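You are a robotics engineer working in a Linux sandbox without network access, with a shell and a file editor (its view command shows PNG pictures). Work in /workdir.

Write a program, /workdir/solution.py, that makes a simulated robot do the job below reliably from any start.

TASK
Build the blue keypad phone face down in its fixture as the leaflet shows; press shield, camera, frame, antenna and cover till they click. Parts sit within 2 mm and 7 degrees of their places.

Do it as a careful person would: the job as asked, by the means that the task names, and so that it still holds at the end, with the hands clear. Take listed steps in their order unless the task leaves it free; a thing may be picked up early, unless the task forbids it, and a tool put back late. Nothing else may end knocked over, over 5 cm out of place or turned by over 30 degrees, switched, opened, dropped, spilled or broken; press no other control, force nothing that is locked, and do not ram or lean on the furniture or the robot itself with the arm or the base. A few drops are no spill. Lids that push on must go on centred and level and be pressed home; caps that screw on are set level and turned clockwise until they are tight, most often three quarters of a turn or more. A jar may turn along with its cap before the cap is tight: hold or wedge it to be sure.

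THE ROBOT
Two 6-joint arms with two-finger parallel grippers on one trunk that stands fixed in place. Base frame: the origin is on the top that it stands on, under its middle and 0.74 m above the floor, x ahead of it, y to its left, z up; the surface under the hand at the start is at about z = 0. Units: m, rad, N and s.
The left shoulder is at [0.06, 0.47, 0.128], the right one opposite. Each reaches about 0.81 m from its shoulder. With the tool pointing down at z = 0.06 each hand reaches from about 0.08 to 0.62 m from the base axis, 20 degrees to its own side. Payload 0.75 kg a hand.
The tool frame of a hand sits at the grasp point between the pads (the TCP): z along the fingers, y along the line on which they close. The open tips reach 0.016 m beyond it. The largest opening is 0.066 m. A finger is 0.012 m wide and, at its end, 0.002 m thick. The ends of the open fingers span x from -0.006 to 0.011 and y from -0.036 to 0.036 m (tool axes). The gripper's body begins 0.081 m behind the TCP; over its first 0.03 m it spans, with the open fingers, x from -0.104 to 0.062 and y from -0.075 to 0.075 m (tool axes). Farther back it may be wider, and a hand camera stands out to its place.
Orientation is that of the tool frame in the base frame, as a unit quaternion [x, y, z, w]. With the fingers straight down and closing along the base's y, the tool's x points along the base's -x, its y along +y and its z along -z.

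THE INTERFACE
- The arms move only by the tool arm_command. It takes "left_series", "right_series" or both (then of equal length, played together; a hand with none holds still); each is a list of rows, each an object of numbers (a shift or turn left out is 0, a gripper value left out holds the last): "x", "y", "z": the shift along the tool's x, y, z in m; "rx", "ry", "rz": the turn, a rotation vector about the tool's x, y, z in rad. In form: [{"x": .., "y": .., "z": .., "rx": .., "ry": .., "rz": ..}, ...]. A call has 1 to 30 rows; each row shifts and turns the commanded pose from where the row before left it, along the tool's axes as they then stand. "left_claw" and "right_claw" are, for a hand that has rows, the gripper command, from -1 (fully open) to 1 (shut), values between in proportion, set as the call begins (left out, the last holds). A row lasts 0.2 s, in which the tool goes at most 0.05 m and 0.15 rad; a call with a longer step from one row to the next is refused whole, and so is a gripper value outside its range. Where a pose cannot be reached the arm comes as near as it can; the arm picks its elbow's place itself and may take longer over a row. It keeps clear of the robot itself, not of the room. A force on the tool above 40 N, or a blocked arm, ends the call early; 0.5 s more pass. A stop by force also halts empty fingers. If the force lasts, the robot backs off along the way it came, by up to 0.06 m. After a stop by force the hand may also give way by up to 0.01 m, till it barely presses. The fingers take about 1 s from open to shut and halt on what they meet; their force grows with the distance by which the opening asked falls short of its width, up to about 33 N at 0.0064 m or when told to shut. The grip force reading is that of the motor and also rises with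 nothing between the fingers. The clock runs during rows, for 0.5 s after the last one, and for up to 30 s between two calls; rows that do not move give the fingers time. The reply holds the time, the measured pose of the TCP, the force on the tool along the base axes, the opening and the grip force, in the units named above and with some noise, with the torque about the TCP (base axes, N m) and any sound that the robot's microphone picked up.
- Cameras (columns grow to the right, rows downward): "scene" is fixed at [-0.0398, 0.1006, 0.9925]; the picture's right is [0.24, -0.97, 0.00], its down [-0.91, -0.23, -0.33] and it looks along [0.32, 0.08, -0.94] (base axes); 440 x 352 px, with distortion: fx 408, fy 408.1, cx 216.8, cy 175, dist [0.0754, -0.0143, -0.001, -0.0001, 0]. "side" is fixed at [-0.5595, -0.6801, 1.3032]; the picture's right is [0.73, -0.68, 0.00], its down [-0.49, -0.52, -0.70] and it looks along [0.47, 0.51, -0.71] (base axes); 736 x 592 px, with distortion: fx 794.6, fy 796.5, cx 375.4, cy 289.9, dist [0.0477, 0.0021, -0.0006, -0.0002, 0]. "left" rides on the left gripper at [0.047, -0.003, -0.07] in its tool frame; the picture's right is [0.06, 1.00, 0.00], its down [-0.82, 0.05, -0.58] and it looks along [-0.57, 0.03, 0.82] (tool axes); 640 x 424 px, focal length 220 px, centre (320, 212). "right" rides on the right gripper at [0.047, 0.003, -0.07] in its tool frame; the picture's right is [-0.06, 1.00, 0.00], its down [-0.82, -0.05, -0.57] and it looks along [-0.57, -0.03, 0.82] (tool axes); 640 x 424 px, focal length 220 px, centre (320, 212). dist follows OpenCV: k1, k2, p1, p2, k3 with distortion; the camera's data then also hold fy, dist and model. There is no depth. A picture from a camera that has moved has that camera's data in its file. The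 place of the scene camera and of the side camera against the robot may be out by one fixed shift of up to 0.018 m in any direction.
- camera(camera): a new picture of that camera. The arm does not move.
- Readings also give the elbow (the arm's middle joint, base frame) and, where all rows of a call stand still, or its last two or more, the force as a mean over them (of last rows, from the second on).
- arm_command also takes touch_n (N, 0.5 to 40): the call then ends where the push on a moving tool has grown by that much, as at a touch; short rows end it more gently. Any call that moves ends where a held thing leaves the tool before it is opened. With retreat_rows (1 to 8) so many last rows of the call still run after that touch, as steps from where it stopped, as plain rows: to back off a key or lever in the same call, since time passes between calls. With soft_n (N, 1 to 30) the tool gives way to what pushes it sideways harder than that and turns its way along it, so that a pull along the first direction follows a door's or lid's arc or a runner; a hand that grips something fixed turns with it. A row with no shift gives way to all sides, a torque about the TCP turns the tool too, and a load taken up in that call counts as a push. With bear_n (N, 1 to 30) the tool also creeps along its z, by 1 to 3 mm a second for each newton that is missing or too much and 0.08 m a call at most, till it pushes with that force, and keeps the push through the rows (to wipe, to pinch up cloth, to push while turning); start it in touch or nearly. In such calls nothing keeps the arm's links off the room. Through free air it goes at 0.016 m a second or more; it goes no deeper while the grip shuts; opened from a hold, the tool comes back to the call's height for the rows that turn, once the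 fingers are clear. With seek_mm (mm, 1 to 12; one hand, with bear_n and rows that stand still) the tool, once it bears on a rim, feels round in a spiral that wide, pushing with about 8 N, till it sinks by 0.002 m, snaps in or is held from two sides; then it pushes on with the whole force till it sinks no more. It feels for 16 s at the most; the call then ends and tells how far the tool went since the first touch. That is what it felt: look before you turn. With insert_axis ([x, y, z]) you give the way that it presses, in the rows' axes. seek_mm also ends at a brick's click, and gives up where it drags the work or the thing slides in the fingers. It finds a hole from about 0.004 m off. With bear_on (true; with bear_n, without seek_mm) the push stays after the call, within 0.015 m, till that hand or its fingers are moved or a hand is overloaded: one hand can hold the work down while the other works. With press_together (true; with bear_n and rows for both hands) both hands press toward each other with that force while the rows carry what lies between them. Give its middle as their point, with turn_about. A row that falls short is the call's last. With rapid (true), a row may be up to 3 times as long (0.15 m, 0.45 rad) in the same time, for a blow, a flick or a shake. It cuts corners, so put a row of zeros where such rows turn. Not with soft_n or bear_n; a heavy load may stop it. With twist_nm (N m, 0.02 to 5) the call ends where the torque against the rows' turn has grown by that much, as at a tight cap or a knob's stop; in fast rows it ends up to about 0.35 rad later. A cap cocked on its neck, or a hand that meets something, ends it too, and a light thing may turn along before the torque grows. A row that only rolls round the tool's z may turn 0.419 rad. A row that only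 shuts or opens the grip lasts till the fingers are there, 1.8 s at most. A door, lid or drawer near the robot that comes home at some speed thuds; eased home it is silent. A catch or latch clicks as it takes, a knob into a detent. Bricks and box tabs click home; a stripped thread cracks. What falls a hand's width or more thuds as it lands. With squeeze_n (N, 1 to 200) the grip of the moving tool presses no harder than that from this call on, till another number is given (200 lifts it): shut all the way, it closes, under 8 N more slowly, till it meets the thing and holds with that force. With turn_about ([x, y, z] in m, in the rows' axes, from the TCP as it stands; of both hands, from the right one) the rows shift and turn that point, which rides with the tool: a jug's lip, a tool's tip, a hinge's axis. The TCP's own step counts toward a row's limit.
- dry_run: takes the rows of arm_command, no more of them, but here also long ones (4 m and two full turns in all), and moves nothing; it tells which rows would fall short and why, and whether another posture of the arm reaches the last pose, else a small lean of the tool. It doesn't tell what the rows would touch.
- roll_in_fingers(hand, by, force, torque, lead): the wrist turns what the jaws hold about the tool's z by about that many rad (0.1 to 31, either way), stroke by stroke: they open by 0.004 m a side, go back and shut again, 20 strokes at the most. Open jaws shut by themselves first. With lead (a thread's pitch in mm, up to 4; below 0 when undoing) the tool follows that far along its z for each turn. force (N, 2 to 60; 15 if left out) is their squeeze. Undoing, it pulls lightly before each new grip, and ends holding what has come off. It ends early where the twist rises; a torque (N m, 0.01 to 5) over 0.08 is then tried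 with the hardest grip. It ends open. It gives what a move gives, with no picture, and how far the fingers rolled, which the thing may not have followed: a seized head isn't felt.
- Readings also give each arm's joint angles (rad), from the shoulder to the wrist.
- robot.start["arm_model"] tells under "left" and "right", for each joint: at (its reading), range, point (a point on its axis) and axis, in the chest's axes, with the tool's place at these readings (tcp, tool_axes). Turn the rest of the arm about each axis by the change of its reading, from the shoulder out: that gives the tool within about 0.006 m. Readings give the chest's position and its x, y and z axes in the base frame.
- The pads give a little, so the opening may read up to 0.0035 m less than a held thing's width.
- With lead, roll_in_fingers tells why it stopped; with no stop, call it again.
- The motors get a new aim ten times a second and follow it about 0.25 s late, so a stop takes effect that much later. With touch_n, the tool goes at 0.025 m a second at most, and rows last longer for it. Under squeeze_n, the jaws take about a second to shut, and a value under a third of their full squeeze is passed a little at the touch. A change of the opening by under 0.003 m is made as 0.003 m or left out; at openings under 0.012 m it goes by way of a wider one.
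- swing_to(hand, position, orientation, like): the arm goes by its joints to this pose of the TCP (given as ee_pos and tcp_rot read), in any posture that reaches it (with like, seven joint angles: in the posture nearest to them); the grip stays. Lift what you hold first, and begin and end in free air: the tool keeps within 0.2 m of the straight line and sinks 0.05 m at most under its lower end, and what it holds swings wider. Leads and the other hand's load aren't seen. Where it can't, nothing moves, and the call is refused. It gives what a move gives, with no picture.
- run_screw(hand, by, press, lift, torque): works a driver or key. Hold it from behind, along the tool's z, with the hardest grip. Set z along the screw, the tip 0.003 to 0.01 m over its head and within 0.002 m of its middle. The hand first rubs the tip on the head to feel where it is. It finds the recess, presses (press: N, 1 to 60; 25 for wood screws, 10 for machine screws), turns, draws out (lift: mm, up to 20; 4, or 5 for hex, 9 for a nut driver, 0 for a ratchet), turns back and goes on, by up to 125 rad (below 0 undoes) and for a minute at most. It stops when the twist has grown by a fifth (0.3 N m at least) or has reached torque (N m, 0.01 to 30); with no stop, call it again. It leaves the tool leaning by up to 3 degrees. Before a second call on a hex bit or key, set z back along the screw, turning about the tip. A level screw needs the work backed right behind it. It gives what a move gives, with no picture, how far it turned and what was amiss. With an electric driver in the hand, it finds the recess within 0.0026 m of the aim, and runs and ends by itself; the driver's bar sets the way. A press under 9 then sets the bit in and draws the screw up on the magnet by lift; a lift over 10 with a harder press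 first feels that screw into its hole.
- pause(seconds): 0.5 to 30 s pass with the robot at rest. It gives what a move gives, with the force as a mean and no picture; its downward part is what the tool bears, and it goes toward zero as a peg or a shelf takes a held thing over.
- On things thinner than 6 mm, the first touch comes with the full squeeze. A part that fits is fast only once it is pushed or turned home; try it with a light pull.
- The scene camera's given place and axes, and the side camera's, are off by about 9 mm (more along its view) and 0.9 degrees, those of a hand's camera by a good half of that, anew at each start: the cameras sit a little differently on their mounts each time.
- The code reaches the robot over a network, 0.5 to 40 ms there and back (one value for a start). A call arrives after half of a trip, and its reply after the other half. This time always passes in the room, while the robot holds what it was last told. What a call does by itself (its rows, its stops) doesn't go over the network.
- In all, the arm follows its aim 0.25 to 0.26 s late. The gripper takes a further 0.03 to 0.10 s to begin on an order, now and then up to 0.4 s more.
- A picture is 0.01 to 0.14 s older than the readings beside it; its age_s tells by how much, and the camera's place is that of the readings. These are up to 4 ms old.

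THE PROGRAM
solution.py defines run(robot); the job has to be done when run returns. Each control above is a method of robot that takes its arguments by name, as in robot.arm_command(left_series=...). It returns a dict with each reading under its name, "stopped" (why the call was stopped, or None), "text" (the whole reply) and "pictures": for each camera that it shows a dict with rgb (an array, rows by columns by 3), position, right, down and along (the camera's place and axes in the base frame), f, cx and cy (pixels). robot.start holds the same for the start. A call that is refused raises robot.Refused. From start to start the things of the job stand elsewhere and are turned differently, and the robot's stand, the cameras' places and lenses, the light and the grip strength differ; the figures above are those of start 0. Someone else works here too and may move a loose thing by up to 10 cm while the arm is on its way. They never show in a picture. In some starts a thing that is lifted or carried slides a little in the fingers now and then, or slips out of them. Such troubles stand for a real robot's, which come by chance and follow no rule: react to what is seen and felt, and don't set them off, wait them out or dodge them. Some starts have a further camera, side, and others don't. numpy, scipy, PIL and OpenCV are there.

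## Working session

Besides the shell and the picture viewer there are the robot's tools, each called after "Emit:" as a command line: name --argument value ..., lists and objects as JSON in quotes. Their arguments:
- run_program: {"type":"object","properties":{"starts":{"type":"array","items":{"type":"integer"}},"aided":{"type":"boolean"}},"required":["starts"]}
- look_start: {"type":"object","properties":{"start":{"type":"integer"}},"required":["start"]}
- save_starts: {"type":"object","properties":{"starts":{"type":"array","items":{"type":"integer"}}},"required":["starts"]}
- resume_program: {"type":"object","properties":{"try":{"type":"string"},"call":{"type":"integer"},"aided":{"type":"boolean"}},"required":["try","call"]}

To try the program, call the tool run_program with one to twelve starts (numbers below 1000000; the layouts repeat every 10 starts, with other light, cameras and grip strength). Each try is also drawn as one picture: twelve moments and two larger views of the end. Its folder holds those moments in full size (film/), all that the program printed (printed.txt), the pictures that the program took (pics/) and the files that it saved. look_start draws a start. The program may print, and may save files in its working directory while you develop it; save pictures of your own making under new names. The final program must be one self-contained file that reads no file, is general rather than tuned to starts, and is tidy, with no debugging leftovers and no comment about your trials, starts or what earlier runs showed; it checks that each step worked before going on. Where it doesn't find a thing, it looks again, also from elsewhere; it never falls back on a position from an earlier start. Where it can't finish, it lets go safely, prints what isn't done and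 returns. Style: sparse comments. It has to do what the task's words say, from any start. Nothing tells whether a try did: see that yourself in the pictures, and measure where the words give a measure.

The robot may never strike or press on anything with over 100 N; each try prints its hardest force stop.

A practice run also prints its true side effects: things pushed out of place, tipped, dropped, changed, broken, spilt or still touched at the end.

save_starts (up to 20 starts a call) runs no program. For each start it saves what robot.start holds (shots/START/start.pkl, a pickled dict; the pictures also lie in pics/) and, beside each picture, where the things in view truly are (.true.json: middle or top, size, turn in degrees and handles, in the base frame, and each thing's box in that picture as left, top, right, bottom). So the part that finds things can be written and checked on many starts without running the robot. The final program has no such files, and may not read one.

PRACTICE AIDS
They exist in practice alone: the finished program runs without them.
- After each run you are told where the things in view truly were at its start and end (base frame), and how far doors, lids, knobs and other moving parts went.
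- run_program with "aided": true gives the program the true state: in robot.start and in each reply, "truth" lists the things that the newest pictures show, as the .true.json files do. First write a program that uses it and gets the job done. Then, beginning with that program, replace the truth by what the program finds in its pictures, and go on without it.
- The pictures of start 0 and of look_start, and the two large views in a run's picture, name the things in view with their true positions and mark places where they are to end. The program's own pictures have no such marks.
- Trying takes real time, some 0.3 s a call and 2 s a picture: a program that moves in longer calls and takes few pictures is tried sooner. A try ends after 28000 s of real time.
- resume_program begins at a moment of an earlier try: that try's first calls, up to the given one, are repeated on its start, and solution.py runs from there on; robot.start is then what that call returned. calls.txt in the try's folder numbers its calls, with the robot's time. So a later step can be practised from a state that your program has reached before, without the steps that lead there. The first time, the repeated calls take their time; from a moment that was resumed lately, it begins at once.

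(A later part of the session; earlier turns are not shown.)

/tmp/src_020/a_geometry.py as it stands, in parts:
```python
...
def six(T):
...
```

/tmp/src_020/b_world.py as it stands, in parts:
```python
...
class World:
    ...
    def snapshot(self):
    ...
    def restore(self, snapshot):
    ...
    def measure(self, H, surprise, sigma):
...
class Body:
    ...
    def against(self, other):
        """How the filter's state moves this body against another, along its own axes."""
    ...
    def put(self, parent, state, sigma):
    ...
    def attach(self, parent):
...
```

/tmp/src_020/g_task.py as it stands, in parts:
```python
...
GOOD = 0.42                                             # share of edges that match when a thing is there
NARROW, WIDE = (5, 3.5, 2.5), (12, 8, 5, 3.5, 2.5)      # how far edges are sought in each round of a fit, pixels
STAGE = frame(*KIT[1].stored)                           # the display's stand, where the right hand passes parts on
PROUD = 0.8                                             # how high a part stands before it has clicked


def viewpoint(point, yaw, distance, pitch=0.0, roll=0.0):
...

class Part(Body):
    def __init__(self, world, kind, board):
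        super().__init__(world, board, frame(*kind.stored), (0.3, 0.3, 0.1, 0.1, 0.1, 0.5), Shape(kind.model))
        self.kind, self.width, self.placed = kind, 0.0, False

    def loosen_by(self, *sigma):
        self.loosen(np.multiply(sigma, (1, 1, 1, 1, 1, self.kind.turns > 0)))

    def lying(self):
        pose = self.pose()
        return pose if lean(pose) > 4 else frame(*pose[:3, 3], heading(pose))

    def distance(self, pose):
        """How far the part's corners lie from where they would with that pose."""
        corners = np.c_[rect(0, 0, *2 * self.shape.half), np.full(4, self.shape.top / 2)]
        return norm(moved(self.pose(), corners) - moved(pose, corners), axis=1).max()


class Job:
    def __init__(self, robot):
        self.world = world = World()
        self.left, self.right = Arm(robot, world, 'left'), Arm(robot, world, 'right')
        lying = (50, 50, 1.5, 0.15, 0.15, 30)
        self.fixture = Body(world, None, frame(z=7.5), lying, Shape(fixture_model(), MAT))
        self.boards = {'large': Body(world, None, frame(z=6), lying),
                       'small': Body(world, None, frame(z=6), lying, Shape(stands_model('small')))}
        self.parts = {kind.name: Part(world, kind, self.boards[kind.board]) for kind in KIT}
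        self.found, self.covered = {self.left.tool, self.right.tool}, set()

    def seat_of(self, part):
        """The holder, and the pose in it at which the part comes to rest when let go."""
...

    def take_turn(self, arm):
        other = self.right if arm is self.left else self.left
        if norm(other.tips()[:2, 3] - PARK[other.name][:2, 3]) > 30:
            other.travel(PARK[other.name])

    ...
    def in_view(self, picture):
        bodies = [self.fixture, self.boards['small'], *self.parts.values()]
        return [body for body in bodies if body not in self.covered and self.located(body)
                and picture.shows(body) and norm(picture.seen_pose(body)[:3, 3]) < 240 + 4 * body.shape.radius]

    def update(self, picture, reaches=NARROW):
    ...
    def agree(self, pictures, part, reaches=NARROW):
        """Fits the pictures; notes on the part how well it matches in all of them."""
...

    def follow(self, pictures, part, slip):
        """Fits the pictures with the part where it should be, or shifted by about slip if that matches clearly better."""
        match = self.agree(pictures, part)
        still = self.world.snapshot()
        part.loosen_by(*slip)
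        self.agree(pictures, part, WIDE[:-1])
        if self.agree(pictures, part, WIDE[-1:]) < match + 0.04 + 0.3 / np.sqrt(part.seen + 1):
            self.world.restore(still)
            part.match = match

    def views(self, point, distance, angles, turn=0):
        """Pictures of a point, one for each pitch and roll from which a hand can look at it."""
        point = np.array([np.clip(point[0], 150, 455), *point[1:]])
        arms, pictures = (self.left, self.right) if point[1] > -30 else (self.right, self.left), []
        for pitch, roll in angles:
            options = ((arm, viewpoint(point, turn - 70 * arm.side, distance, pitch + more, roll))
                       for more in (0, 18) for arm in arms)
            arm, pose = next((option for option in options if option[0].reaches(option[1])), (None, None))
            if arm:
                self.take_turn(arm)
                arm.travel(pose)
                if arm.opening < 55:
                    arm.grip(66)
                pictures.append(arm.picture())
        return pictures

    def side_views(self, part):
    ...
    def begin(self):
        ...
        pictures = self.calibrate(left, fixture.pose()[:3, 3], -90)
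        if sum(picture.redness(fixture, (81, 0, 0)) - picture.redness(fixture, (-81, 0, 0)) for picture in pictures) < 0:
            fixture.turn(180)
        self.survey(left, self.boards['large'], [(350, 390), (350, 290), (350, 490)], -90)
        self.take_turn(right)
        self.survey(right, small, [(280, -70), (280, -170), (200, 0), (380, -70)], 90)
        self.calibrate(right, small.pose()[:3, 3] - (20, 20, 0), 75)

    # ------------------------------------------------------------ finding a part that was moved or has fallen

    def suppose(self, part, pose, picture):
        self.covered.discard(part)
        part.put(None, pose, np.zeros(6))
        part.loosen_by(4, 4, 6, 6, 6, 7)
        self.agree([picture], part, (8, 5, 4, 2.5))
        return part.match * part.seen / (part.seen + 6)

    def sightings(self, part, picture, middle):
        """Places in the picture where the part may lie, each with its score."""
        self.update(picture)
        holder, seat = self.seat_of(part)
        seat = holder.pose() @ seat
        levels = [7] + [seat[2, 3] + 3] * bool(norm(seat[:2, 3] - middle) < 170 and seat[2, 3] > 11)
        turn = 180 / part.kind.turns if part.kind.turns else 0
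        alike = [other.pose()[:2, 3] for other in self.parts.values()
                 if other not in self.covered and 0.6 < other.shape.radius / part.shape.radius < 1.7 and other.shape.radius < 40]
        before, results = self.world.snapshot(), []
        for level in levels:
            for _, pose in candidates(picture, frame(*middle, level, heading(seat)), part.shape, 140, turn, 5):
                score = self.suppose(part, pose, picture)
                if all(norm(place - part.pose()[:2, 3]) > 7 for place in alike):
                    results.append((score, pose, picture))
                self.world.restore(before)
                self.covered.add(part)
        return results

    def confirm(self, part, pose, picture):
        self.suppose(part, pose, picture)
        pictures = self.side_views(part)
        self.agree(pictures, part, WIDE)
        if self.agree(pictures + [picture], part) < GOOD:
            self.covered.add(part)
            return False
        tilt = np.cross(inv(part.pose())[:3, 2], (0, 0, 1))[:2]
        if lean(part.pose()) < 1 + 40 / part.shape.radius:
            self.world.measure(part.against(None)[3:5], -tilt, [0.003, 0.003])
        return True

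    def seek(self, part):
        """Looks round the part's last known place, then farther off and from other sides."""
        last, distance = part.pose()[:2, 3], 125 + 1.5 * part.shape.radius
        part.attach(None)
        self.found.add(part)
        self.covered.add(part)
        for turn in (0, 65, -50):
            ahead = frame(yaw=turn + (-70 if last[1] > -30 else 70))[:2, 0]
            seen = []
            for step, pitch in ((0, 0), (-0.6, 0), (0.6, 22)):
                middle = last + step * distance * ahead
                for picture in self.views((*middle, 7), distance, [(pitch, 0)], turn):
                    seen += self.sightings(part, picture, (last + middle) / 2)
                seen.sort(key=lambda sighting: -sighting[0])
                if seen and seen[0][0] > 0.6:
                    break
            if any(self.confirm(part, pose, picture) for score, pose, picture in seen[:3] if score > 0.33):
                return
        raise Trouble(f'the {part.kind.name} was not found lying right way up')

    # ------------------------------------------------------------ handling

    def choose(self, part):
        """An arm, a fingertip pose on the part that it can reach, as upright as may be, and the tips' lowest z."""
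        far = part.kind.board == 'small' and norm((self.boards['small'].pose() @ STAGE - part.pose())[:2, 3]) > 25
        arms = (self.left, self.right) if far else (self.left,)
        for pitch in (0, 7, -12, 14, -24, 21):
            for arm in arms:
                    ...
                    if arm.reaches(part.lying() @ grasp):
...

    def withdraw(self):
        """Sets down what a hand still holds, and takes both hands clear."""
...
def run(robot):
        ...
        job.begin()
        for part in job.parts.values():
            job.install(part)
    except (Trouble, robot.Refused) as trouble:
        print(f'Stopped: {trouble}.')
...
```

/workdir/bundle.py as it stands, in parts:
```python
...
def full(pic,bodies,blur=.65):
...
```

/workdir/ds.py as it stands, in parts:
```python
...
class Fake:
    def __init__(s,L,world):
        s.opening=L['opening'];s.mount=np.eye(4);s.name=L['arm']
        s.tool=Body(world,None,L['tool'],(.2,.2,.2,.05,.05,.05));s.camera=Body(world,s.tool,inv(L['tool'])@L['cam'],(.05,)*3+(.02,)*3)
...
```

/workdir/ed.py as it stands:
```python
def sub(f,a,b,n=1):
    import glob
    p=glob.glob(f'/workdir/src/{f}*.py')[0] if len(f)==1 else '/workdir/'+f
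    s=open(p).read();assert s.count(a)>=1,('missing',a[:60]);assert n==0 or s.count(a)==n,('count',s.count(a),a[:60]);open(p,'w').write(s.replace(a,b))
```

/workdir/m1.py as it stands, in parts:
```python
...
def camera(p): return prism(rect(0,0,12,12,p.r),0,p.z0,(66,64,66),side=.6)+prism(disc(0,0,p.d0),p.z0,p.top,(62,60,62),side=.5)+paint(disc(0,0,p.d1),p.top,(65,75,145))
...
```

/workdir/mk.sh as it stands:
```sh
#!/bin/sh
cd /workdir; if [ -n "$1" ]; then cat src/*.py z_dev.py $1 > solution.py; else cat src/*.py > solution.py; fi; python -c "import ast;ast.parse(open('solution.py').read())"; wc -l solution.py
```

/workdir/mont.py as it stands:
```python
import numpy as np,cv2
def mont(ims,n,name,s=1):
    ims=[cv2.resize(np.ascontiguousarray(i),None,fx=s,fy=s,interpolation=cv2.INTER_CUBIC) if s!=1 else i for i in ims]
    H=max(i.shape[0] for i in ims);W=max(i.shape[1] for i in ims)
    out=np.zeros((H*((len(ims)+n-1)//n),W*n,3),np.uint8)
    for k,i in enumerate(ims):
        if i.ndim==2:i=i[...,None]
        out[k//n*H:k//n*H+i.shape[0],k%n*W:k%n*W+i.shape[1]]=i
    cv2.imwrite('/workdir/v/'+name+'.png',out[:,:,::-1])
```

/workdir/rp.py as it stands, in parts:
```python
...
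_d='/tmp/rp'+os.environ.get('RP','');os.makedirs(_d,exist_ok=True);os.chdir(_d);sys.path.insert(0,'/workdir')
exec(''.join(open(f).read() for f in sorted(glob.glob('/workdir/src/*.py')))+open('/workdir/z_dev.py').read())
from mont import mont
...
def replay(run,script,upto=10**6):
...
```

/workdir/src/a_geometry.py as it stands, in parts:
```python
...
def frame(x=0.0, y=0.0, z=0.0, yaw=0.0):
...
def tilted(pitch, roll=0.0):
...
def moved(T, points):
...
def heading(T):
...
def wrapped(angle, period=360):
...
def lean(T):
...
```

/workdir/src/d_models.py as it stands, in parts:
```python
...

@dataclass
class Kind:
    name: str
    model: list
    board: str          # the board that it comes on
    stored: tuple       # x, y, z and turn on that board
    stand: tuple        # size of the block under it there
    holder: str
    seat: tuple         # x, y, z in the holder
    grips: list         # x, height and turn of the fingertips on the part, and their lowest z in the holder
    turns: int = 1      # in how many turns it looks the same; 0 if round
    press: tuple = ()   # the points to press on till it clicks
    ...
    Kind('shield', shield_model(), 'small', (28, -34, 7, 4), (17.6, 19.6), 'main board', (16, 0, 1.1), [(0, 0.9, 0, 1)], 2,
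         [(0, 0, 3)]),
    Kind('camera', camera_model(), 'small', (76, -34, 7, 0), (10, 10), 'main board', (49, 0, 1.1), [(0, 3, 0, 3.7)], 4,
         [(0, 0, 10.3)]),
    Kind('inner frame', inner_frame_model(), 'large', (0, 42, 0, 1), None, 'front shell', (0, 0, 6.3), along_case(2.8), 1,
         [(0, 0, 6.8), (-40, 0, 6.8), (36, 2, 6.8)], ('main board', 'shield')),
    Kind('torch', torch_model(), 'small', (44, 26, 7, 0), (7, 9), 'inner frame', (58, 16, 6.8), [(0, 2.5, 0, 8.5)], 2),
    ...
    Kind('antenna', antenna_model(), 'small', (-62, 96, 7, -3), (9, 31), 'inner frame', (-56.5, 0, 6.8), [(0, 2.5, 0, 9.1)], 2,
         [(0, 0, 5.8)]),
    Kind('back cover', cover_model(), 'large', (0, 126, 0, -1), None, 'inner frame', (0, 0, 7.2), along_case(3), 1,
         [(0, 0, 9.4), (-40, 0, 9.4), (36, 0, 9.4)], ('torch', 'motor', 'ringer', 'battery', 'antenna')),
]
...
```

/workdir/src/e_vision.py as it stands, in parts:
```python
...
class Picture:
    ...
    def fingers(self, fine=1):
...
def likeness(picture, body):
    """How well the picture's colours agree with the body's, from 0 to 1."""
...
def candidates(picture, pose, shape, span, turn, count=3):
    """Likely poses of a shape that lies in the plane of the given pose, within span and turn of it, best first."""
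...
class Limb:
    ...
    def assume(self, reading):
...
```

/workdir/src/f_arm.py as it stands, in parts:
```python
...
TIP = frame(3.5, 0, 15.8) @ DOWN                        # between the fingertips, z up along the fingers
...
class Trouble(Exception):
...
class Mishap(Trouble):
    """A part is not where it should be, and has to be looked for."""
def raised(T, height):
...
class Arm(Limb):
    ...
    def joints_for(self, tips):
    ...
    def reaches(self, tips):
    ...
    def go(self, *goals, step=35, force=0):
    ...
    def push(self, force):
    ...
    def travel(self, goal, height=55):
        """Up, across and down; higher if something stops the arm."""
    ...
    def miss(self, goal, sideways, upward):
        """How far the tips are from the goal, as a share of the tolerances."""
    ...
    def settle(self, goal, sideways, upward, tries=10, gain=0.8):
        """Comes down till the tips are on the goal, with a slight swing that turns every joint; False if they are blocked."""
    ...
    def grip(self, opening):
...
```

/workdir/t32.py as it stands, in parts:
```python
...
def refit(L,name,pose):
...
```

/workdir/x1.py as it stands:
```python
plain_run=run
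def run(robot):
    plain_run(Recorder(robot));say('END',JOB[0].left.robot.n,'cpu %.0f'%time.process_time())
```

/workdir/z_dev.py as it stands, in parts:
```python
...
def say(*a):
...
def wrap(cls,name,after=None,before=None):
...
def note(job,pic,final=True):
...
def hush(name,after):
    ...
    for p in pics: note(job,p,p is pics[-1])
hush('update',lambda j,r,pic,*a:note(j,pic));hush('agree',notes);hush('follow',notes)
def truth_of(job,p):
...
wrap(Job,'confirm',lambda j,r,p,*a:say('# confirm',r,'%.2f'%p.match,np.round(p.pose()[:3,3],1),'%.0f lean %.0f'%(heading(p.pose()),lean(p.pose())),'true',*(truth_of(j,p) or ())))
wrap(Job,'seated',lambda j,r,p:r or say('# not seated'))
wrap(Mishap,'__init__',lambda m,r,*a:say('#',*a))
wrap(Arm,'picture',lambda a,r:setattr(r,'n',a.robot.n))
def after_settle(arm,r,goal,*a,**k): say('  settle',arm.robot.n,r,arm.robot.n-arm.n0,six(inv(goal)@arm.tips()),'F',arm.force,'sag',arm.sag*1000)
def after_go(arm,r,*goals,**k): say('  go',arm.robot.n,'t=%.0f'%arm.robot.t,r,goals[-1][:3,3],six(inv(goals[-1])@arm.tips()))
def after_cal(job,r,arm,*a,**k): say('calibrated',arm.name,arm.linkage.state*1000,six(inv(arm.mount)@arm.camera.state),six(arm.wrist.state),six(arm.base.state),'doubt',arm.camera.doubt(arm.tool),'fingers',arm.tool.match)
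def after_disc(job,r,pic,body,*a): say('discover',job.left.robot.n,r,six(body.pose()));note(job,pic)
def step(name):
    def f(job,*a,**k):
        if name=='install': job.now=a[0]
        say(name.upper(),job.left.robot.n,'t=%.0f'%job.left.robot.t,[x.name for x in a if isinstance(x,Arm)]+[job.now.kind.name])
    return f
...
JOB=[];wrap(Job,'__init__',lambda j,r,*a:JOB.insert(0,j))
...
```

```bash
cd /workdir; python - <<'E'
import sys; sys.path.insert(0,'/workdir')
from ed import sub
p='/workdir/src/g_task.py';s=open(p).read()
i=s.index('    # ------------------------------------------------------------ finding a part');j=s.index('    def withdraw(self)')
s=s[:i]+'''    # ------------------------------------------------------------ finding a part that was moved or has fallen

    def suppose(self, part, pose, picture):
        self.covered.discard(part)
        part.put(None, pose, np.zeros(6))
        part.loosen_by(4, 4, 6, 6, 6, 7)
        self.agree([picture], part, (8, 5, 4, 2.5))
        return part.certainty([picture])

    def sightings(self, part, picture, middle, last):
        """Places in the picture where the part may lie, each with its score."""
        self.update(picture)
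        home = self.home(part)
        levels = [7] + [home[2, 3] + 3] * bool(norm(home[:2, 3] - middle) < 170 and home[2, 3] > 11)
        turn = 180 / part.kind.turns if part.kind.turns else 0
        poses = [pose for level in levels
                 for _, pose in candidates(picture, frame(*middle, level, heading(home)), part.shape, 140, turn, 8)]
        before, results = self.world.snapshot(), []
        for pose in poses + [last]:
            results.append((self.suppose(part, pose, picture), pose, picture))
            self.world.restore(before)
            self.covered.add(part)
        return results

    def confirm(self, part, pose, picture, least):
        self.suppose(part, pose, picture)
        pictures = self.side_views(part)
        self.agree(pictures, part, WIDE)
        pictures.append(picture)
        if self.agree(pictures, part) < GOOD or part.certainty(pictures) < least:
            self.covered.add(part)
            return False
        tilt = np.cross(inv(part.pose())[:3, 2], (0, 0, 1))[:2]
        if lean(part.pose()) < 1 + 40 / part.shape.radius:
            self.world.measure(part.against(None)[3:5], -tilt, [0.003, 0.003])
        return True

    def seek(self, part):
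        """Looks round the part's last known place, then farther off and from other sides."""
        last, distance = part.pose(), 125 + 1.5 * part.shape.radius
        part.attach(None)
        self.found.add(part)
        self.covered.add(part)
        for turn, least in ((0, 0.32), (65, 0.26), (-50, 0.2)):
            ahead = frame(yaw=turn + (-70 if last[1, 3] > -30 else 70))[:2, 0]
            seen = []
            for step, pitch in ((0, 0), (-0.6, 0), (0.6, 22)):
                shift = step * distance * ahead
                for picture in self.views((*last[:2, 3] + shift, 7), distance, [(pitch, 0)], turn):
                    seen += self.sightings(part, picture, last[:2, 3] + shift / 2, last)
                seen.sort(key=lambda sighting: -sighting[0])
                if seen and seen[0][0] > 0.42:
                    break
            if any(self.confirm(part, pose, picture, least) for score, pose, picture in seen[:3] if score > least / 2):
                return
        raise Trouble(f'the {part.kind.name} was not found lying right way up')

    # ------------------------------------------------------------ handling

    def surroundings(self, part):
        """Points on whatever lies round the part and under it."""
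        ground = min(6, moved(part.pose(), part.shape.low)[:, 2].min())
        points = [np.mgrid[-80:80:2, -80:80:2, :1].reshape(3, -1).T + (*part.pose()[:2, 3], ground)]
        points += [moved(body.pose(), body.shape.surface) for body in self.solids if body is not part]
        points = np.vstack(points)
        return points[norm(points - part.pose()[:3, 3], axis=1) < part.shape.half.min() + 50]

    def choose(self, part):
        """The most upright grasp that an arm can reach with room for its fingers."""
        stage, lying, kind = self.boards['small'].pose() @ STAGE, part.lying(), part.kind
        grips, arms = kind.grips, [self.left]
        if kind.board == 'small':
            grips = grips + [(0, grips[0][1], turn, None) for turn in ((90,) if kind.turns else (90, 45, -45))]
            arms += [self.right] * bool(norm((stage - lying)[:2, 3]) > 25)
        around, options = self.surroundings(part), []
        for (rank, pitch), arm, (x, height, yaw, floor) in product(enumerate((0, 7, -12, 14, -24, 21)), arms, grips):
            direct, rise = arm is self.left and floor is not None, 4 * abs(np.sin(np.radians(pitch)))
            ends = lying, self.home(part) if direct else stage
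            pose = min((frame(x * direct, 0, height + rise, yaw + flip) @ tilted(pitch) for flip in (0, 180)),
                       key=lambda pose: max(abs(arm.joints_for(end @ pose)[5]) for end in ends))
            width = part.width_at(frame(x * direct, 0, height, yaw))
            for spare in (10, 5) if width < 61 else ():
                opening = min(width + spare, 66)
                depth = max(overlap(moved(inv(lying @ pose), around), width, opening), 0)
                cost = rank + 0.5 * (arm is self.right) + 3 * (floor is None) + 2 / spare + 4 * max(depth - 0.3, 0)
                lift = min(depth, 2, part.shape.top - height - 1.2)
                options.append((cost, Grasp(arm, raised(pose, lift), width, opening, floor + rise if direct else None)))
        for _, grasp in sorted(options, key=lambda option: option[0]):
            if grasp.arm.reaches(lying @ grasp.pose):
                return grasp
        raise Trouble(f'the {kind.name} is out of reach')

    def watch(self, arm):
        """Sees whether the held part has slid between the pads; it has if that matches clearly better."""
        part, pictures = arm.held, [arm.picture()]
        free = 1 - np.abs((inv(part.state) @ TIP)[:2, 1])
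        slip = np.r_[0.2 + 2.3 * free, 2, 5 - 4.5 * free, 0.7]
        part.loosen_by(*0.06 * slip)
        match, still = self.agree(pictures, part), self.world.snapshot()
        if self.refit(pictures, part, slip) < match + 0.04 + 0.3 / np.sqrt(part.seen + 1):
            self.world.restore(still)

    def pick(self, part, grasp, least):
        arm, across = grasp.arm, grasp.pose[:3, 1]
        over = lambda height: raised(part.lying() @ grasp.pose, height)
        clear = part.shape.top - grasp.pose[2, 3] + 3
        self.take_turn(arm)
        arm.grip(grasp.opening)
        arm.travel(over(max(clear + 20, 42 - over(0)[2, 3])))
        part.loosen_by(0.7, 0.7, 0.05, 0.1, 0.1, 1)
        pictures = [arm.picture()]
        self.agree(pictures, part, WIDE)
        if part.certainty(pictures) < least:
            raise Mishap(f'the {part.kind.name} is not where it was')
        arm.settle(over(clear + 3), 1.4, 2)
        if self.agree([arm.picture()], part) < 2 * least:
            raise Mishap(f'the {part.kind.name} is no longer under the fingers')
        if not arm.settle(over(0), 0.9, 0.6):
            arm.go(raised(arm.tips(), -0.3))
        arm.grip(0)
        part.width = arm.opening + 0.7
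        if abs(part.width - grasp.width) > 2:
            arm.grip(min(max(part.width, grasp.width) + 4, 66))
            raise Mishap(f'the fingers did not close on the {part.kind.name}')
        arm.assume(arm.reading)
        part.loosen_by(*(0.3 + 1.7 * np.abs(across[:2])), 0.25, *(0.7 - 0.3 * np.abs(across[:2])), 5)
        part.attach(arm.tool)
        tips, H = inv(part.state) @ TIP, part.against(arm.tool)
        self.world.measure(np.array([across @ H[:3], H[5]]),
                           [across @ tips[:3, 3], np.radians(wrapped(heading(tips) - heading(grasp.pose)))], [0.25, 0.01])
        arm.held = part
        arm.go(raised(arm.tips(), 20), step=8)
        self.watch(arm)

    def place(self, arm, holder, seat, floor, tolerance):
        """Lowers the held part onto its seat, or till the tips are at their floor, and lets it go."""
        part = arm.held
        over = lambda height: raised(holder.pose() @ seat, height) @ inv(part.state) @ TIP
        goal = lambda: over(max(floor - (seat @ inv(part.state) @ TIP)[2, 3], 0))
        arm.travel(over(18), 42)
        self.watch(arm)
        arm.settle(over(8), 0.6 + tolerance, 1.5)
        self.watch(arm)
        for _ in range(4):
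            arm.settle(goal(), tolerance, 0.45 + tolerance, tries=4, gain=0.5)
            self.watch(arm)
            if arm.miss(goal(), tolerance, 0.45 + tolerance) < 1.35:
                break
        arm.held = None
        arm.grip(part.width + 2.6)
        part.put(holder, seat, np.zeros(6))
        part.loosen_by(*(tolerance * np.array([0.6, 0.6, 0.3, 0.5, 0.5, 2])))
        arm.go(raised(arm.tips(), 22), step=6)

    def seated(self, part, margin):
        """Looks from two sides; the part sits in its seat unless a pose well off it matches better by the margin."""
        pictures = self.side_views(part)
        part.put(*self.seat_of(part), np.zeros(6))
        before = self.world.snapshot()
        loose = self.refit(pictures, part, (2, 2, 1.5, *np.full(3, 1 + 60 / part.shape.radius)))
        astray, shifted = part.distance(self.home(part)) > SEATED, self.world.snapshot()
        self.world.restore(before)
        part.loosen_by(0.3, 0.3, 0.2, 0.3, 0.3, 1)
        if loose > self.agree(pictures, part) + margin and astray:
            self.world.restore(shifted)
            self.agree(pictures, part, WIDE[-1:])
        if part.match < GOOD or part.certainty(pictures) < 0.12:
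            raise Mishap(f'the {part.kind.name} is not in its seat')
        return part.distance(self.home(part)) < SEATED

    def touch(self, part, x, y):
        """Sets the shut fingertips down on the part; gives their pose on it."""
        arm, points = self.left, part.shape.surface
        spot = frame(x, y, points[(np.abs(points[:, :2] - (x, y)) < (5, 2)).all(1), 2].max())
        over = lambda height: frame(*(part.pose() @ spot)[:3, 3] + (0, 0, height), heading(part.pose()))
        self.take_turn(arm)
        arm.grip(0)
        arm.travel(over(14))
        self.update(arm.picture())
        arm.settle(over(3), 0.9, 1.2)
        arm.go(over(0), step=1.5)
        return over(0)

    def nudge(self, part):
        """Drags a part that rides on its guides to its seat, aiming beyond it as the soft arm stays behind."""
        arm, home = self.left, self.home(part)
        tips = self.touch(part, 0, 0)
        way = (home - part.pose())[:2, 3]
        goal = frame(*tips[:2, 3] + way * (1 + 3 / max(norm(way), 0.6)), tips[2, 3] - 1, heading(home))
        arm.push(6)
        arm.go(goal, step=1, force=6)
        arm.go(raised(goal, 4), raised(goal, 22), step=8)
        part.put(*self.seat_of(part), np.zeros(6))
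        part.loosen_by(1, 1, 0.5, 1, 1, 2)

    def press(self, part):
        """Presses ever harder with the shut fingers till the part clicks."""
        arm = self.left
        for point in (part.kind.press * 2)[:3]:
            tips = self.touch(part, *point)
            for force in (7, 13, 19, 25, 31, 37):
                if self.clicked() or not arm.push(force) or arm.tips()[2, 3] < tips[2, 3] - 4:
                    break
            arm.go(tips, raised(tips, 22), step=8)
            if self.clicked():
                return True
        return False

    def clicked(self):
        return self.left.clicks > 0

    def carry(self, part, least):
        """Takes the part to its seat, or to the stage if it has to be taken anew by the left hand."""
        grasp = self.choose(part)
        self.pick(part, grasp, least)
        self.left.clicks = 0
        if grasp.floor is None:
            self.place(grasp.arm, self.boards['small'], STAGE, 0, 1.5)
        else:
            self.place(grasp.arm, *self.seat_of(part), grasp.floor, 0.55)

    def install(self, part):
        part.placed, self.left.clicks, nudges, least = False, 0, 0, 0.2
        for _ in range(14):
            off = six(inv(self.home(part)) @ part.pose())
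            try:
                if part.kind.press and self.clicked():
                    part.put(*self.seat_of(part), np.zeros(6))
                    part.state = frame(*part.kind.seat)
                    part.loosen_by(0.3, 0.3, 0.3, 0.2, 0.2, 0.3)
                    part.placed = True
                elif part.distance(self.home(part)) < SEATED:
                    if self.seated(part, -0.2 if nudges < 2 else 0.06):
                        part.placed = not part.kind.press
                        if part.kind.press and not self.press(part):
                            self.carry(part, least)
                elif norm(off[:2]) < 5 and abs(off[5]) < 30 and nudges < 3:
                    nudges += 1
                    self.nudge(part)
                else:
                    nudges = 0
                    self.carry(part, least)
            except Mishap as mishap:
                print(f'{mishap}: looking for it')
                self.left.held = self.right.held = None
                self.seek(part)
                least = 0.1
            if part.placed:
                return
        raise Trouble(f'the {part.kind.name} could not be seated')

    def build(self):
        for part in self.parts.values():
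            under = [self.parts[name] for name in part.kind.hides]
            for other in under:
                if other.kind.board == 'small' and not other.kind.press:
                    self.install(other)
            self.install(part)
            self.covered.update(under)

'''+s[j:]
i=s.index('    def follow(self');j=s.index('    def views(self')
s=s[:i]+'''    def refit(self, pictures, part, slip):
        """Fits the pictures with the part free to have shifted by about slip."""
        part.loosen_by(*slip)
        self.agree(pictures, part, WIDE[:-1])
        return self.agree(pictures, part, WIDE[-1:])

'''+s[j:]
s=s.replace("""        for part in job.parts.values():
            job.install(part)
    except (Trouble, robot.Refused) as trouble:""","""        job.build()
    except Exception as trouble:""")
open(p,'w').write(s)
sub('g',"""    def distance(self, pose):""",'''    def width_at(self, tips):
        x, y, z = moved(inv(tips), self.shape.surface).T
        return 2 * np.abs(y[(np.abs(x) < 5) & (z > 0.5)]).max()

    def certainty(self, pictures):
        """How surely the pictures just fitted show the part; colours count for more where there are few edges."""
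        edges, alike = self.seen / len(pictures), np.mean([likeness(picture, self) for picture in pictures])
        return self.match * edges / (edges + 6) * ((edges + 400 * alike) / (edges + 400)) ** 2

    def distance(self, pose):''')
sub('g',"class Job:\n",'''@dataclass
class Grasp:
    arm: Arm
    pose: np.ndarray    # of the fingertips on the part
    width: float
    opening: float
    floor: float        # the tips' lowest z in the holder; None if the part can't go to its seat in this grasp


class Job:
''')
sub('g',"class Part(Body):",'''def overlap(points, width, opening):
    """How deep fingers that close from the opening to the width reach into points given in the tips' frame."""
    x, y, z = points[np.abs(points[:, 1]) > width / 2 - 0.5].T
    return (z - np.maximum(np.maximum((np.abs(x) - 7) / 0.3, (np.abs(y) - opening / 2 - 2) / 0.42), 0)).max()


class Part(Body):''')
sub('g',"PROUD = 0.8                                             # how high a part stands before it has clicked\n","PROUD = 0.8                                             # how high a part stands before it has clicked\nSEATED = 2.0                                            # how far a seated part's corners may seem off\n")
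sub('g',"        self.found, self.covered =","        self.solids = [self.fixture, self.boards['small'], *self.parts.values()]\n        self.found, self.covered =")
sub('g',"""        bodies = [self.fixture, self.boards['small'], *self.parts.values()]
        return [body for body in bodies if""","        return [body for body in self.solids if")
sub('g',"    def take_turn(self","""    def home(self, part):
        holder, seat = self.seat_of(part)
        return holder.pose() @ seat

    def take_turn(self""")
sub('g',"""                    part.put(*self.seat_of(part), np.zeros(6))
                    part.state = frame(*part.kind.seat)
""","""                    part.put(self.seat_of(part)[0], frame(*part.kind.seat), np.zeros(6))
""")
for a,b in(("[(0, 0, 3)])","[(0, 0)])"),("[(0, 0, 10.3)]","[(0, 0)]"),("[(0, 0, 6.8), (-40, 0, 6.8), (36, 2, 6.8)]","[(0, 0), (-40, 0), (36, 2)]"),("[(0, 0, 5.8)]","[(0, 0)]"),("[(0, 0, 9.4), (-40, 0, 9.4), (36, 0, 9.4)]","[(0, 0), (-40, 0), (36, 0)]")): sub('d',a,b)
E
grep -n "product" src/*.py | head
```

```text
src/a_geometry.py:4:from itertools import product
src/e_vision.py:104:    product, energy = (np.lib.stride_tricks.sliding_window_view(a, 2 * half + 1, axis=1) for a in (real, (real ** 2).sum(2)))
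src/e_vision.py:105:    product, energy = np.einsum('nsct,ntc->ns', product, model * window[:, None]), energy @ window
src/e_vision.py:107:    score = product / size / np.sqrt(energy + (0.06 * size) ** 2 + 150)
src/g_task.py:277:        for (rank, pitch), arm, (x, height, yaw, floor) in product(enumerate((0, 7, -12, 14, -24, 21)), arms, grips):
```

```bash
cd /workdir; python - <<'E'
import sys; sys.path.insert(0,'/workdir')
from ed import sub
sub('e',"    product, energy = (np.lib","    both, energy = (np.lib")
sub('e',"    product, energy = np.einsum('nsct,ntc->ns', product,","    both, energy = np.einsum('nsct,ntc->ns', both,")
sub('e',"    score = product / size","    score = both / size")
sub('g',"cost = rank + 0.5 * (arm is self.right) + 3 * (floor is None) + 2 / spare + 4 * max(depth - 0.3, 0)","cost = rank + 0.5 * (arm is self.right) + 3 * (floor is None) + abs(x - grips[0][0]) / 22 + 2 / spare\n                cost += 4 * max(depth - 0.3, 0)")
f='z_dev.py'
sub(f,"hush('update',lambda j,r,pic,*a:note(j,pic));hush('agree',notes);hush('follow',notes)","""hush('update',lambda j,r,pic,*a:note(j,pic));hush('agree',notes);hush('refit',notes)
hush('watch',lambda j,r,arm:note(j,arm.lastpic))
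wrap(Part,'certainty',lambda p,r,pics:JOB[0].quiet or say('  certainty %.2f'%r))
wrap(Job,'choose',lambda j,g,p:say('  choose',g.arm.name,six(g.pose),g.width,g.opening,g.floor))""")
sub(f,"wrap(Arm,'picture',lambda a,r:setattr(r,'n',a.robot.n))","wrap(Arm,'picture',lambda a,r:(setattr(r,'n',a.robot.n),setattr(a,'lastpic',r)))")
sub(f,"wrap(Job,'seated',lambda j,r,p:r or say('# not seated'))","wrap(Job,'seated',lambda j,r,p,m:r or say('# not seated %.1f'%p.distance(j.home(p))))")
sub(f,"six(inv(arm.mount)@arm.camera.state)","six(arm.camera.state)")
sub(f,"[x.name for x in a if isinstance(x,Arm)]","[x.name if isinstance(x,Arm) else x.arm.name for x in a if isinstance(x,(Arm,Grasp))]")
sub('ds.py',"s.mount=np.eye(4);","s.reading=np.eye(4);")
E
cat > t45.py <<'E'
from rp import *
def script(job):
    job.begin()
    class D:
        def dry_run(s,**k): return {'text':''}
        truth={};n=0;t=0
    job.left.robot=job.right.robot=D()
    for p in job.parts.values():
        t=time.process_time();g=job.choose(p)
        print(p.kind.name[:6],g.arm.name[0],np.round(six(g.pose),1).tolist(),g.width,g.opening,g.floor,'%.1fs'%(time.process_time()-t),'%.1f'%overlap(moved(inv(p.lying()@g.pose),job.surroundings(p)),g.width,g.opening))
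        p.put(*job.seat_of(p),np.zeros(6))
    print('from the seats')
    for p in list(job.parts.values())[::-1]:
        g=job.choose(p)
        print(p.kind.name[:6],g.arm.name[0],np.round(six(g.pose),1).tolist(),g.width,g.opening,g.floor,'%.1f'%overlap(moved(inv(p.lying()@g.pose),job.surroundings(p)),g.width,g.opening))
        p.put(None,frame(900,900),np.zeros(6))
replay(sys.argv[1],script)
E
python -W ignore t45.py 020_start4; for r in 020_start1 020_start3 020_start7; do python -W ignore t45.py $r | head -15 | grep -E "front|main|inner|back"; done
```

```text
front  l [0.0, 0.0, 2.5, 0.0, 0.0, 0.0] 56.0 66.0 0.0 0.1s -9.4
displa l [0.0, 0.0, 1.2, 0.0, 0.0, 0.0] 36.0 46.0 1.8 0.0s -8.1
key sh r [0.0, 0.0, 2.6, 0.0, 0.0, 90.0] 55.0 65.0 None 0.1s -9.5
microp r [0.0, 0.0, 1.8, 0.0, 0.0, 180.0] 12.0 22.0 None 0.1s -8.8
earpie l [-2.2, 0.0, 1.8, 0.0, 0.0, 0.0] 16.0 26.0 5.5 0.0s -8.7
main b l [8.5, 0.0, -1.2, 0.0, 0.0, 0.0] 44.0 54.0 7.2 0.0s -5.5
shield r [0.0, 0.0, 0.9, 0.0, 0.0, 180.0] 30.0 40.0 None 0.1s -8.0
camera r [0.0, 0.0, 3.0, 0.0, 0.0, 180.0] 12.0 22.0 None 0.1s -10.2
inner  l [0.0, 0.0, 2.8, 0.0, 0.0, 0.0] 56.0 66.0 0.0 0.1s -2.9
torch r [0.0, 0.0, 2.5, 0.0, 0.0, 180.0] 12.0 22.0 None 0.1s -9.6
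motor r [0.0, 0.0, 2.4, 0.0, 0.0, 180.0] 12.0 22.0 None 0.1s -9.5
ringer r [0.0, 0.0, 2.6, 0.0, 0.0, 180.0] 20.0 30.0 None 0.1s -9.5
batter r [0.0, 0.0, 2.2, 0.0, 0.0, 180.0] 40.0 50.0 None 0.1s -9.1
antenn r [0.0, 0.0, 2.5, 0.0, 0.0, 180.0] 42.0 52.0 None 0.1s -9.5
back c l [0.0, 0.0, 3.0, 0.0, 0.0, 0.0] 56.0 66.0 0.0 0.1s -3.1
from the seats
back c l [0.0, 0.0, 3.0, 0.0, 0.0, 0.0] 56.0 66.0 0.0 -2.4
antenn l [0.0, 0.0, 2.5, 0.0, 0.0, 0.0] 42.0 52.0 9.1 -1.0
batter l [0.0, 0.0, 2.2, 0.0, 0.0, 0.0] 40.0 50.0 6.8 -0.4
ringer l [0.0, 0.0, 2.6, 0.0, 0.0, 0.0] 20.0 30.0 9.4 0.0
motor l [0.0, 0.0, 2.6, 0.0, 0.0, 0.0] 12.0 22.0 9.4 0.0
torch l [0.0, 0.0, 2.5, 0.0, 0.0, 0.0] 12.0 17.0 8.5 -0.8
inner  l [0.0, 0.0, 2.8, 0.0, 0.0, 0.0] 56.0 66.0 0.0 -2.7
camera l [0.0, 0.0, 3.0, 0.0, 0.0, 0.0] 12.0 22.0 3.7 -1.2
shield l [0.0, 0.0, 0.9, 0.0, 0.0, 0.0] 30.0 40.0 1.0 -1.8
main b l [-17.0, 0.0, 1.3, 0.0, 0.0, 0.0] 20.0 30.0 0.0 -1.9
earpie l [-2.2, 0.0, 3.4, 0.0, 12.0, 0.0] 16.0 21.0 6.331646763271038 -0.0
microp l [2.2, 0.0, 2.6, 0.0, 0.0, 0.0] 12.0 22.0 5.5 1.2
key sh l [0.0, 0.0, 3.0, 0.0, 0.0, 90.0] 55.0 60.0 3.7 0.0
displa l [0.0, 0.0, 1.2, 0.0, 0.0, 0.0] 36.0 41.0 1.8 -1.2
front  l [0.0, 0.0, 2.5, 0.0, 0.0, 0.0] 56.0 66.0 0.0 -2.4
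front  l [0.0, 0.0, 2.5, 0.0, 0.0, 0.0] 56.0 66.0 0.0 0.1s -8.4
main b l [8.5, 0.0, -1.2, 0.0, 0.0, 0.0] 44.0 54.0 7.2 0.0s -4.6
inner  l [0.0, 0.0, 2.8, 0.0, 0.0, 0.0] 56.0 66.0 0.0 0.1s -3.0
back c l [0.0, 0.0, 3.0, 0.0, 0.0, 0.0] 56.0 66.0 0.0 0.1s -3.3
front  l [0.0, 0.0, 2.5, 0.0, 0.0, 0.0] 56.0 66.0 0.0 0.1s -9.9
main b l [8.5, 0.0, -1.2, 0.0, 0.0, 0.0] 44.0 54.0 7.2 0.1s -6.1
inner  l [0.0, 0.0, 2.8, 0.0, 0.0, 0.0] 56.0 66.0 0.0 0.1s -3.0
back c l [0.0, 0.0, 3.0, 0.0, 0.0, 0.0] 56.0 66.0 0.0 0.1s -3.2
front  l [0.0, 0.0, 2.5, 0.0, 0.0, 0.0] 56.0 66.0 0.0 0.1s -9.6
main b l [8.5, 0.0, -1.2, 0.0, 0.0, 0.0] 44.0 54.0 7.2 0.1s -5.7
inner  l [0.0, 0.0, 2.8, 0.0, 0.0, 0.0] 56.0 66.0 0.0 0.1s -2.9
back c l [0.0, 0.0, 3.0, 0.0, 0.0, 0.0] 56.0 66.0 0.0 0.1s -3.2
```

```bash
cd /workdir; ./mk.sh x1.py; rm -rf /tmp/src_024; cp -r src /tmp/src_024
```

```text
1490 solution.py
```

Emit:
run_program --starts '[1,2,6,7]' --aided true

```text
start 1: the program ran to its end; ended at 910 s after 665 calls; force stops 0; side effects: none; picture: runs/024_start1/film.png
truly, at the start (base frame, m): front shell middle [0.211, 0.334, 0.018], turned -67.0 degrees; green main board middle [0.289, 0.365, 0.015], turned -71.0 degrees; display module middle [0.226, -0.075, 0.015], turned -57.0 degrees; key sheet middle [0.272, -0.154, 0.016], turned -63.0 degrees; earpiece middle [0.278, -0.029, 0.015], turned -60.0 degrees; microphone middle [0.3, -0.067, 0.015], turned -60.0 degrees; ringer speaker middle [0.332, -0.002, 0.016], turned -60.0 degrees; vibration motor middle [0.36, -0.051, 0.016], turned -60.0 degrees; torch lamp middle [0.385, -0.094, 0.016], turned -60.0 degrees; white battery middle [0.437, -0.043, 0.016], turned -57.0 degrees; shield can middle [0.325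, -0.11, 0.015], turned -56.0 degrees; camera module middle [0.349, -0.152, 0.018], turned -60.0 degrees; inner frame middle [0.367, 0.395, 0.011], turned -68.0 degrees; antenna block middle [0.393, 0.033, 0.016], turned -63.0 degrees; back cover middle [0.446, 0.425, 0.011], turned -70.0 degrees; parts board middle [0.34, -0.069, 0.007], turned -60.0 degrees
truly, at the end (base frame, m): front shell middle [0.31, 0.17, 0.013], turned -90.0 degrees; green main board middle [0.31, 0.171, 0.016], turned -90.0 degrees; display module middle [0.31, 0.141, 0.012], turned -90.0 degrees; key sheet middle [0.31, 0.197, 0.011], turned -90.0 degrees; earpiece middle [0.31, 0.112, 0.012], turned -90.0 degrees; microphone middle [0.309, 0.231, 0.012], turned -90.0 degrees; ringer speaker middle [0.297, 0.142, 0.023], turned -90.0 degrees; vibration motor middle [0.324, 0.142, 0.023], turned -85.0 degrees; torch lamp middle [0.325, 0.112, 0.023], turned -90.0 degrees; white battery middle [0.31, 0.188, 0.023], turned -90.0 degrees; shield can middle [0.31, 0.155, 0.017], turned -90.0 degrees; camera module middle [0.31, 0.122, 0.021], turned -90.0 degrees; inner frame middle [0.31, 0.17, 0.018], turned -90.0 degrees; antenna block middle [0.31, 0.227, 0.023], turned -89.0 degrees; back cover middle [0.31, 0.17, 0.025], turned -90.0 degrees; brown mailer left front ear middle [0.222, -0.43, 0.002], turned to -0.0 degrees (shut 90.0, open 0.0)
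truly, parts that move: brown mailer left wall top turns from 90 (shut) to 0 (open) degrees: 0 at the start, 0 to 0 on the way, 0 at the end; brown mailer left front ear turns from 90 (shut) to 0 (open) degrees: -0 at the start, -0 to -0 on the way, -0 at the end
the battery slipped out of the fingers: looking for it
The phone is built.

start 2: the program ran to its end; ended at 969 s after 708 calls; force stops 0; side effects: none; picture: runs/024_start2/film.png
truly, at the start (base frame, m): front shell middle [0.231, 0.444, 0.018], turned -89.0 degrees; green main board middle [0.315, 0.442, 0.015], turned -93.0 degrees; display module middle [0.159, -0.067, 0.015], turned -74.0 degrees; key sheet middle [0.18, -0.156, 0.016], turned -80.0 degrees; earpiece middle [0.222, -0.038, 0.015], turned -77.0 degrees; microphone middle [0.232, -0.081, 0.015], turned -77.0 degrees; ringer speaker middle [0.281, -0.028, 0.016], turned -77.0 degrees; vibration motor middle [0.294, -0.083, 0.016], turned -77.0 degrees; torch lamp middle [0.305, -0.131, 0.016], turned -77.0 degrees; white battery middle [0.369, -0.098, 0.016], turned -74.0 degrees; shield can middle [0.243, -0.129, 0.015], turned -73.0 degrees; camera module middle [0.254, -0.176, 0.018], turned -77.0 degrees; inner frame middle [0.399, 0.441, 0.011], turned -90.0 degrees; antenna block middle [0.349, -0.012, 0.016], turned -80.0 degrees; back cover middle [0.483, 0.439, 0.011], turned -92.0 degrees; parts board middle [0.27, -0.094, 0.007], turned -77.0 degrees
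truly, at the end (base frame, m): front shell middle [0.31, 0.17, 0.013], turned -90.0 degrees; green main board middle [0.31, 0.171, 0.016], turned -90.0 degrees; display module middle [0.31, 0.14, 0.012], turned -90.0 degrees; key sheet middle [0.31, 0.196, 0.011], turned -90.0 degrees; earpiece middle [0.309, 0.111, 0.012], turned -90.0 degrees; microphone middle [0.31, 0.23, 0.012], turned -90.0 degrees; ringer speaker middle [0.297, 0.141, 0.023], turned -90.0 degrees; vibration motor middle [0.323, 0.141, 0.022], turned -90.0 degrees; torch lamp middle [0.325, 0.113, 0.023], turned -90.0 degrees; white battery middle [0.309, 0.187, 0.023], turned -90.0 degrees; shield can middle [0.31, 0.155, 0.017], turned -90.0 degrees; camera module middle [0.31, 0.122, 0.021], turned -90.0 degrees; inner frame middle [0.31, 0.17, 0.018], turned -90.0 degrees; antenna block middle [0.31, 0.227, 0.023], turned -90.0 degrees; back cover middle [0.31, 0.17, 0.025], turned -90.0 degrees; brown mailer left front ear middle [0.222, -0.43, 0.002], turned to -0.0 degrees (shut 90.0, open 0.0)
truly, parts that move: brown mailer left wall top turns from 90 (shut) to 0 (open) degrees: 0 at the start, 0 to 0 on the way, 0 at the end; brown mailer left front ear turns from 90 (shut) to 0 (open) degrees: -0 at the start, -0 to -0 on the way, -0 at the end
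The phone is built.

start 6: the program ran to its end; ended at 815 s after 603 calls; force stops 0; side effects: none; picture: runs/024_start6/film.png
truly, at the start (base frame, m): front shell middle [0.219, 0.4, 0.018], turned -98.0 degrees; green main board middle [0.302, 0.385, 0.015], turned -102.0 degrees; display module middle [0.169, 0.027, 0.015], turned -108.0 degrees; key sheet middle [0.136, -0.058, 0.016], turned -114.0 degrees; earpiece middle [0.238, 0.016, 0.015], turned -111.0 degrees; microphone middle [0.221, -0.025, 0.015], turned -111.0 degrees; ringer speaker middle [0.292, -0.01, 0.016], turned -111.0 degrees; vibration motor middle [0.271, -0.062, 0.016], turned -111.0 degrees; torch lamp middle [0.253, -0.109, 0.016], turned -111.0 degrees; white battery middle [0.325, -0.117, 0.016], turned -108.0 degrees; shield can middle [0.203, -0.072, 0.015], turned -107.0 degrees; camera module middle [0.186, -0.117, 0.018], turned -111.0 degrees; inner frame middle [0.384, 0.37, 0.011], turned -99.0 degrees; antenna block middle [0.357, -0.036, 0.016], turned -114.0 degrees; back cover middle [0.467, 0.355, 0.011], turned -101.0 degrees; parts board middle [0.245, -0.058, 0.007], turned -111.0 degrees
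truly, at the end (base frame, m): front shell middle [0.31, 0.17, 0.013], turned -90.0 degrees; green main board middle [0.31, 0.171, 0.016], turned -90.0 degrees; display module middle [0.31, 0.141, 0.012], turned -90.0 degrees; key sheet middle [0.31, 0.196, 0.011], turned -90.0 degrees; earpiece middle [0.31, 0.111, 0.012], turned -90.0 degrees; microphone middle [0.31, 0.231, 0.012], turned -90.0 degrees; ringer speaker middle [0.297, 0.141, 0.023], turned -89.0 degrees; vibration motor middle [0.324, 0.141, 0.023], turned -88.0 degrees; torch lamp middle [0.326, 0.113, 0.024], turned 88.0 degrees; white battery middle [0.309, 0.187, 0.023], turned -90.0 degrees; shield can middle [0.31, 0.155, 0.017], turned -89.0 degrees; camera module middle [0.31, 0.122, 0.021], turned -90.0 degrees; inner frame middle [0.31, 0.17, 0.018], turned -90.0 degrees; antenna block middle [0.31, 0.227, 0.023], turned -90.0 degrees; back cover middle [0.31, 0.17, 0.025], turned -90.0 degrees; brown mailer left wall top middle [0.308, -0.387, 0.002], turned to 0.0 degrees (shut 90.0, open 0.0)
truly, parts that move: brown mailer left wall top turns from 90 (shut) to 0 (open) degrees: 0 at the start, 0 to 0 on the way, 0 at the end; brown mailer left front ear turns from 90 (shut) to 0 (open) degrees: -0 at the start, -0 to -0 on the way, -0 at the end
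The phone is built.

start 7: the program ran to its end; ended at 998 s after 725 calls; force stops 0; side effects: none; picture: runs/024_start7/film.png
truly, at the start (base frame, m): front shell middle [0.22, 0.421, 0.018], turned -89.0 degrees; green main board middle [0.304, 0.42, 0.015], turned -93.0 degrees; display module middle [0.179, -0.046, 0.015], turned -90.0 degrees; key sheet middle [0.174, -0.138, 0.016], turned -96.0 degrees; earpiece middle [0.248, -0.036, 0.015], turned -93.0 degrees; microphone middle [0.245, -0.08, 0.015], turned -93.0 degrees; ringer speaker middle [0.307, -0.043, 0.016], turned -93.0 degrees; vibration motor middle [0.304, -0.099, 0.016], turned -93.0 degrees; torch lamp middle [0.302, -0.149, 0.016], turned -93.0 degrees; white battery middle [0.373, -0.135, 0.016], turned -90.0 degrees; shield can middle [0.243, -0.13, 0.015], turned -89.0 degrees; camera module middle [0.24, -0.178, 0.018], turned -93.0 degrees; inner frame middle [0.388, 0.419, 0.011], turned -90.0 degrees; antenna block middle [0.377, -0.047, 0.016], turned -96.0 degrees; back cover middle [0.472, 0.418, 0.011], turned -92.0 degrees; parts board middle [0.278, -0.104, 0.007], turned -93.0 degrees
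truly, at the end (base frame, m): front shell middle [0.31, 0.17, 0.013], turned -90.0 degrees; green main board middle [0.309, 0.17, 0.016], turned -90.0 degrees; display module middle [0.309, 0.14, 0.012], turned -90.0 degrees; key sheet middle [0.31, 0.197, 0.011], turned -90.0 degrees; earpiece middle [0.309, 0.112, 0.012], turned -90.0 degrees; microphone middle [0.31, 0.23, 0.012], turned -90.0 degrees; ringer speaker middle [0.297, 0.142, 0.023], turned -90.0 degrees; vibration motor middle [0.324, 0.142, 0.023], turned -89.0 degrees; torch lamp middle [0.325, 0.112, 0.023], turned -90.0 degrees; white battery middle [0.309, 0.187, 0.023], turned -90.0 degrees; shield can middle [0.309, 0.154, 0.017], turned -89.0 degrees; camera module middle [0.309, 0.121, 0.021], turned -90.0 degrees; inner frame middle [0.31, 0.17, 0.018], turned -90.0 degrees; antenna block middle [0.31, 0.227, 0.023], turned -90.0 degrees; back cover middle [0.31, 0.17, 0.025], turned -90.0 degrees; brown mailer left wall top middle [0.308, -0.387, 0.002], turned to 0.0 degrees (shut 90.0, open 0.0)
truly, parts that move: brown mailer left wall top turns from 90 (shut) to 0 (open) degrees: 0 at the start, 0 to 0 on the way, 0 at the end; brown mailer left inner wall turns from 90 (shut) to 0 (open) degrees: 0 at the start, 0 to 0 on the way, 0 at the end
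The phone is built.
```

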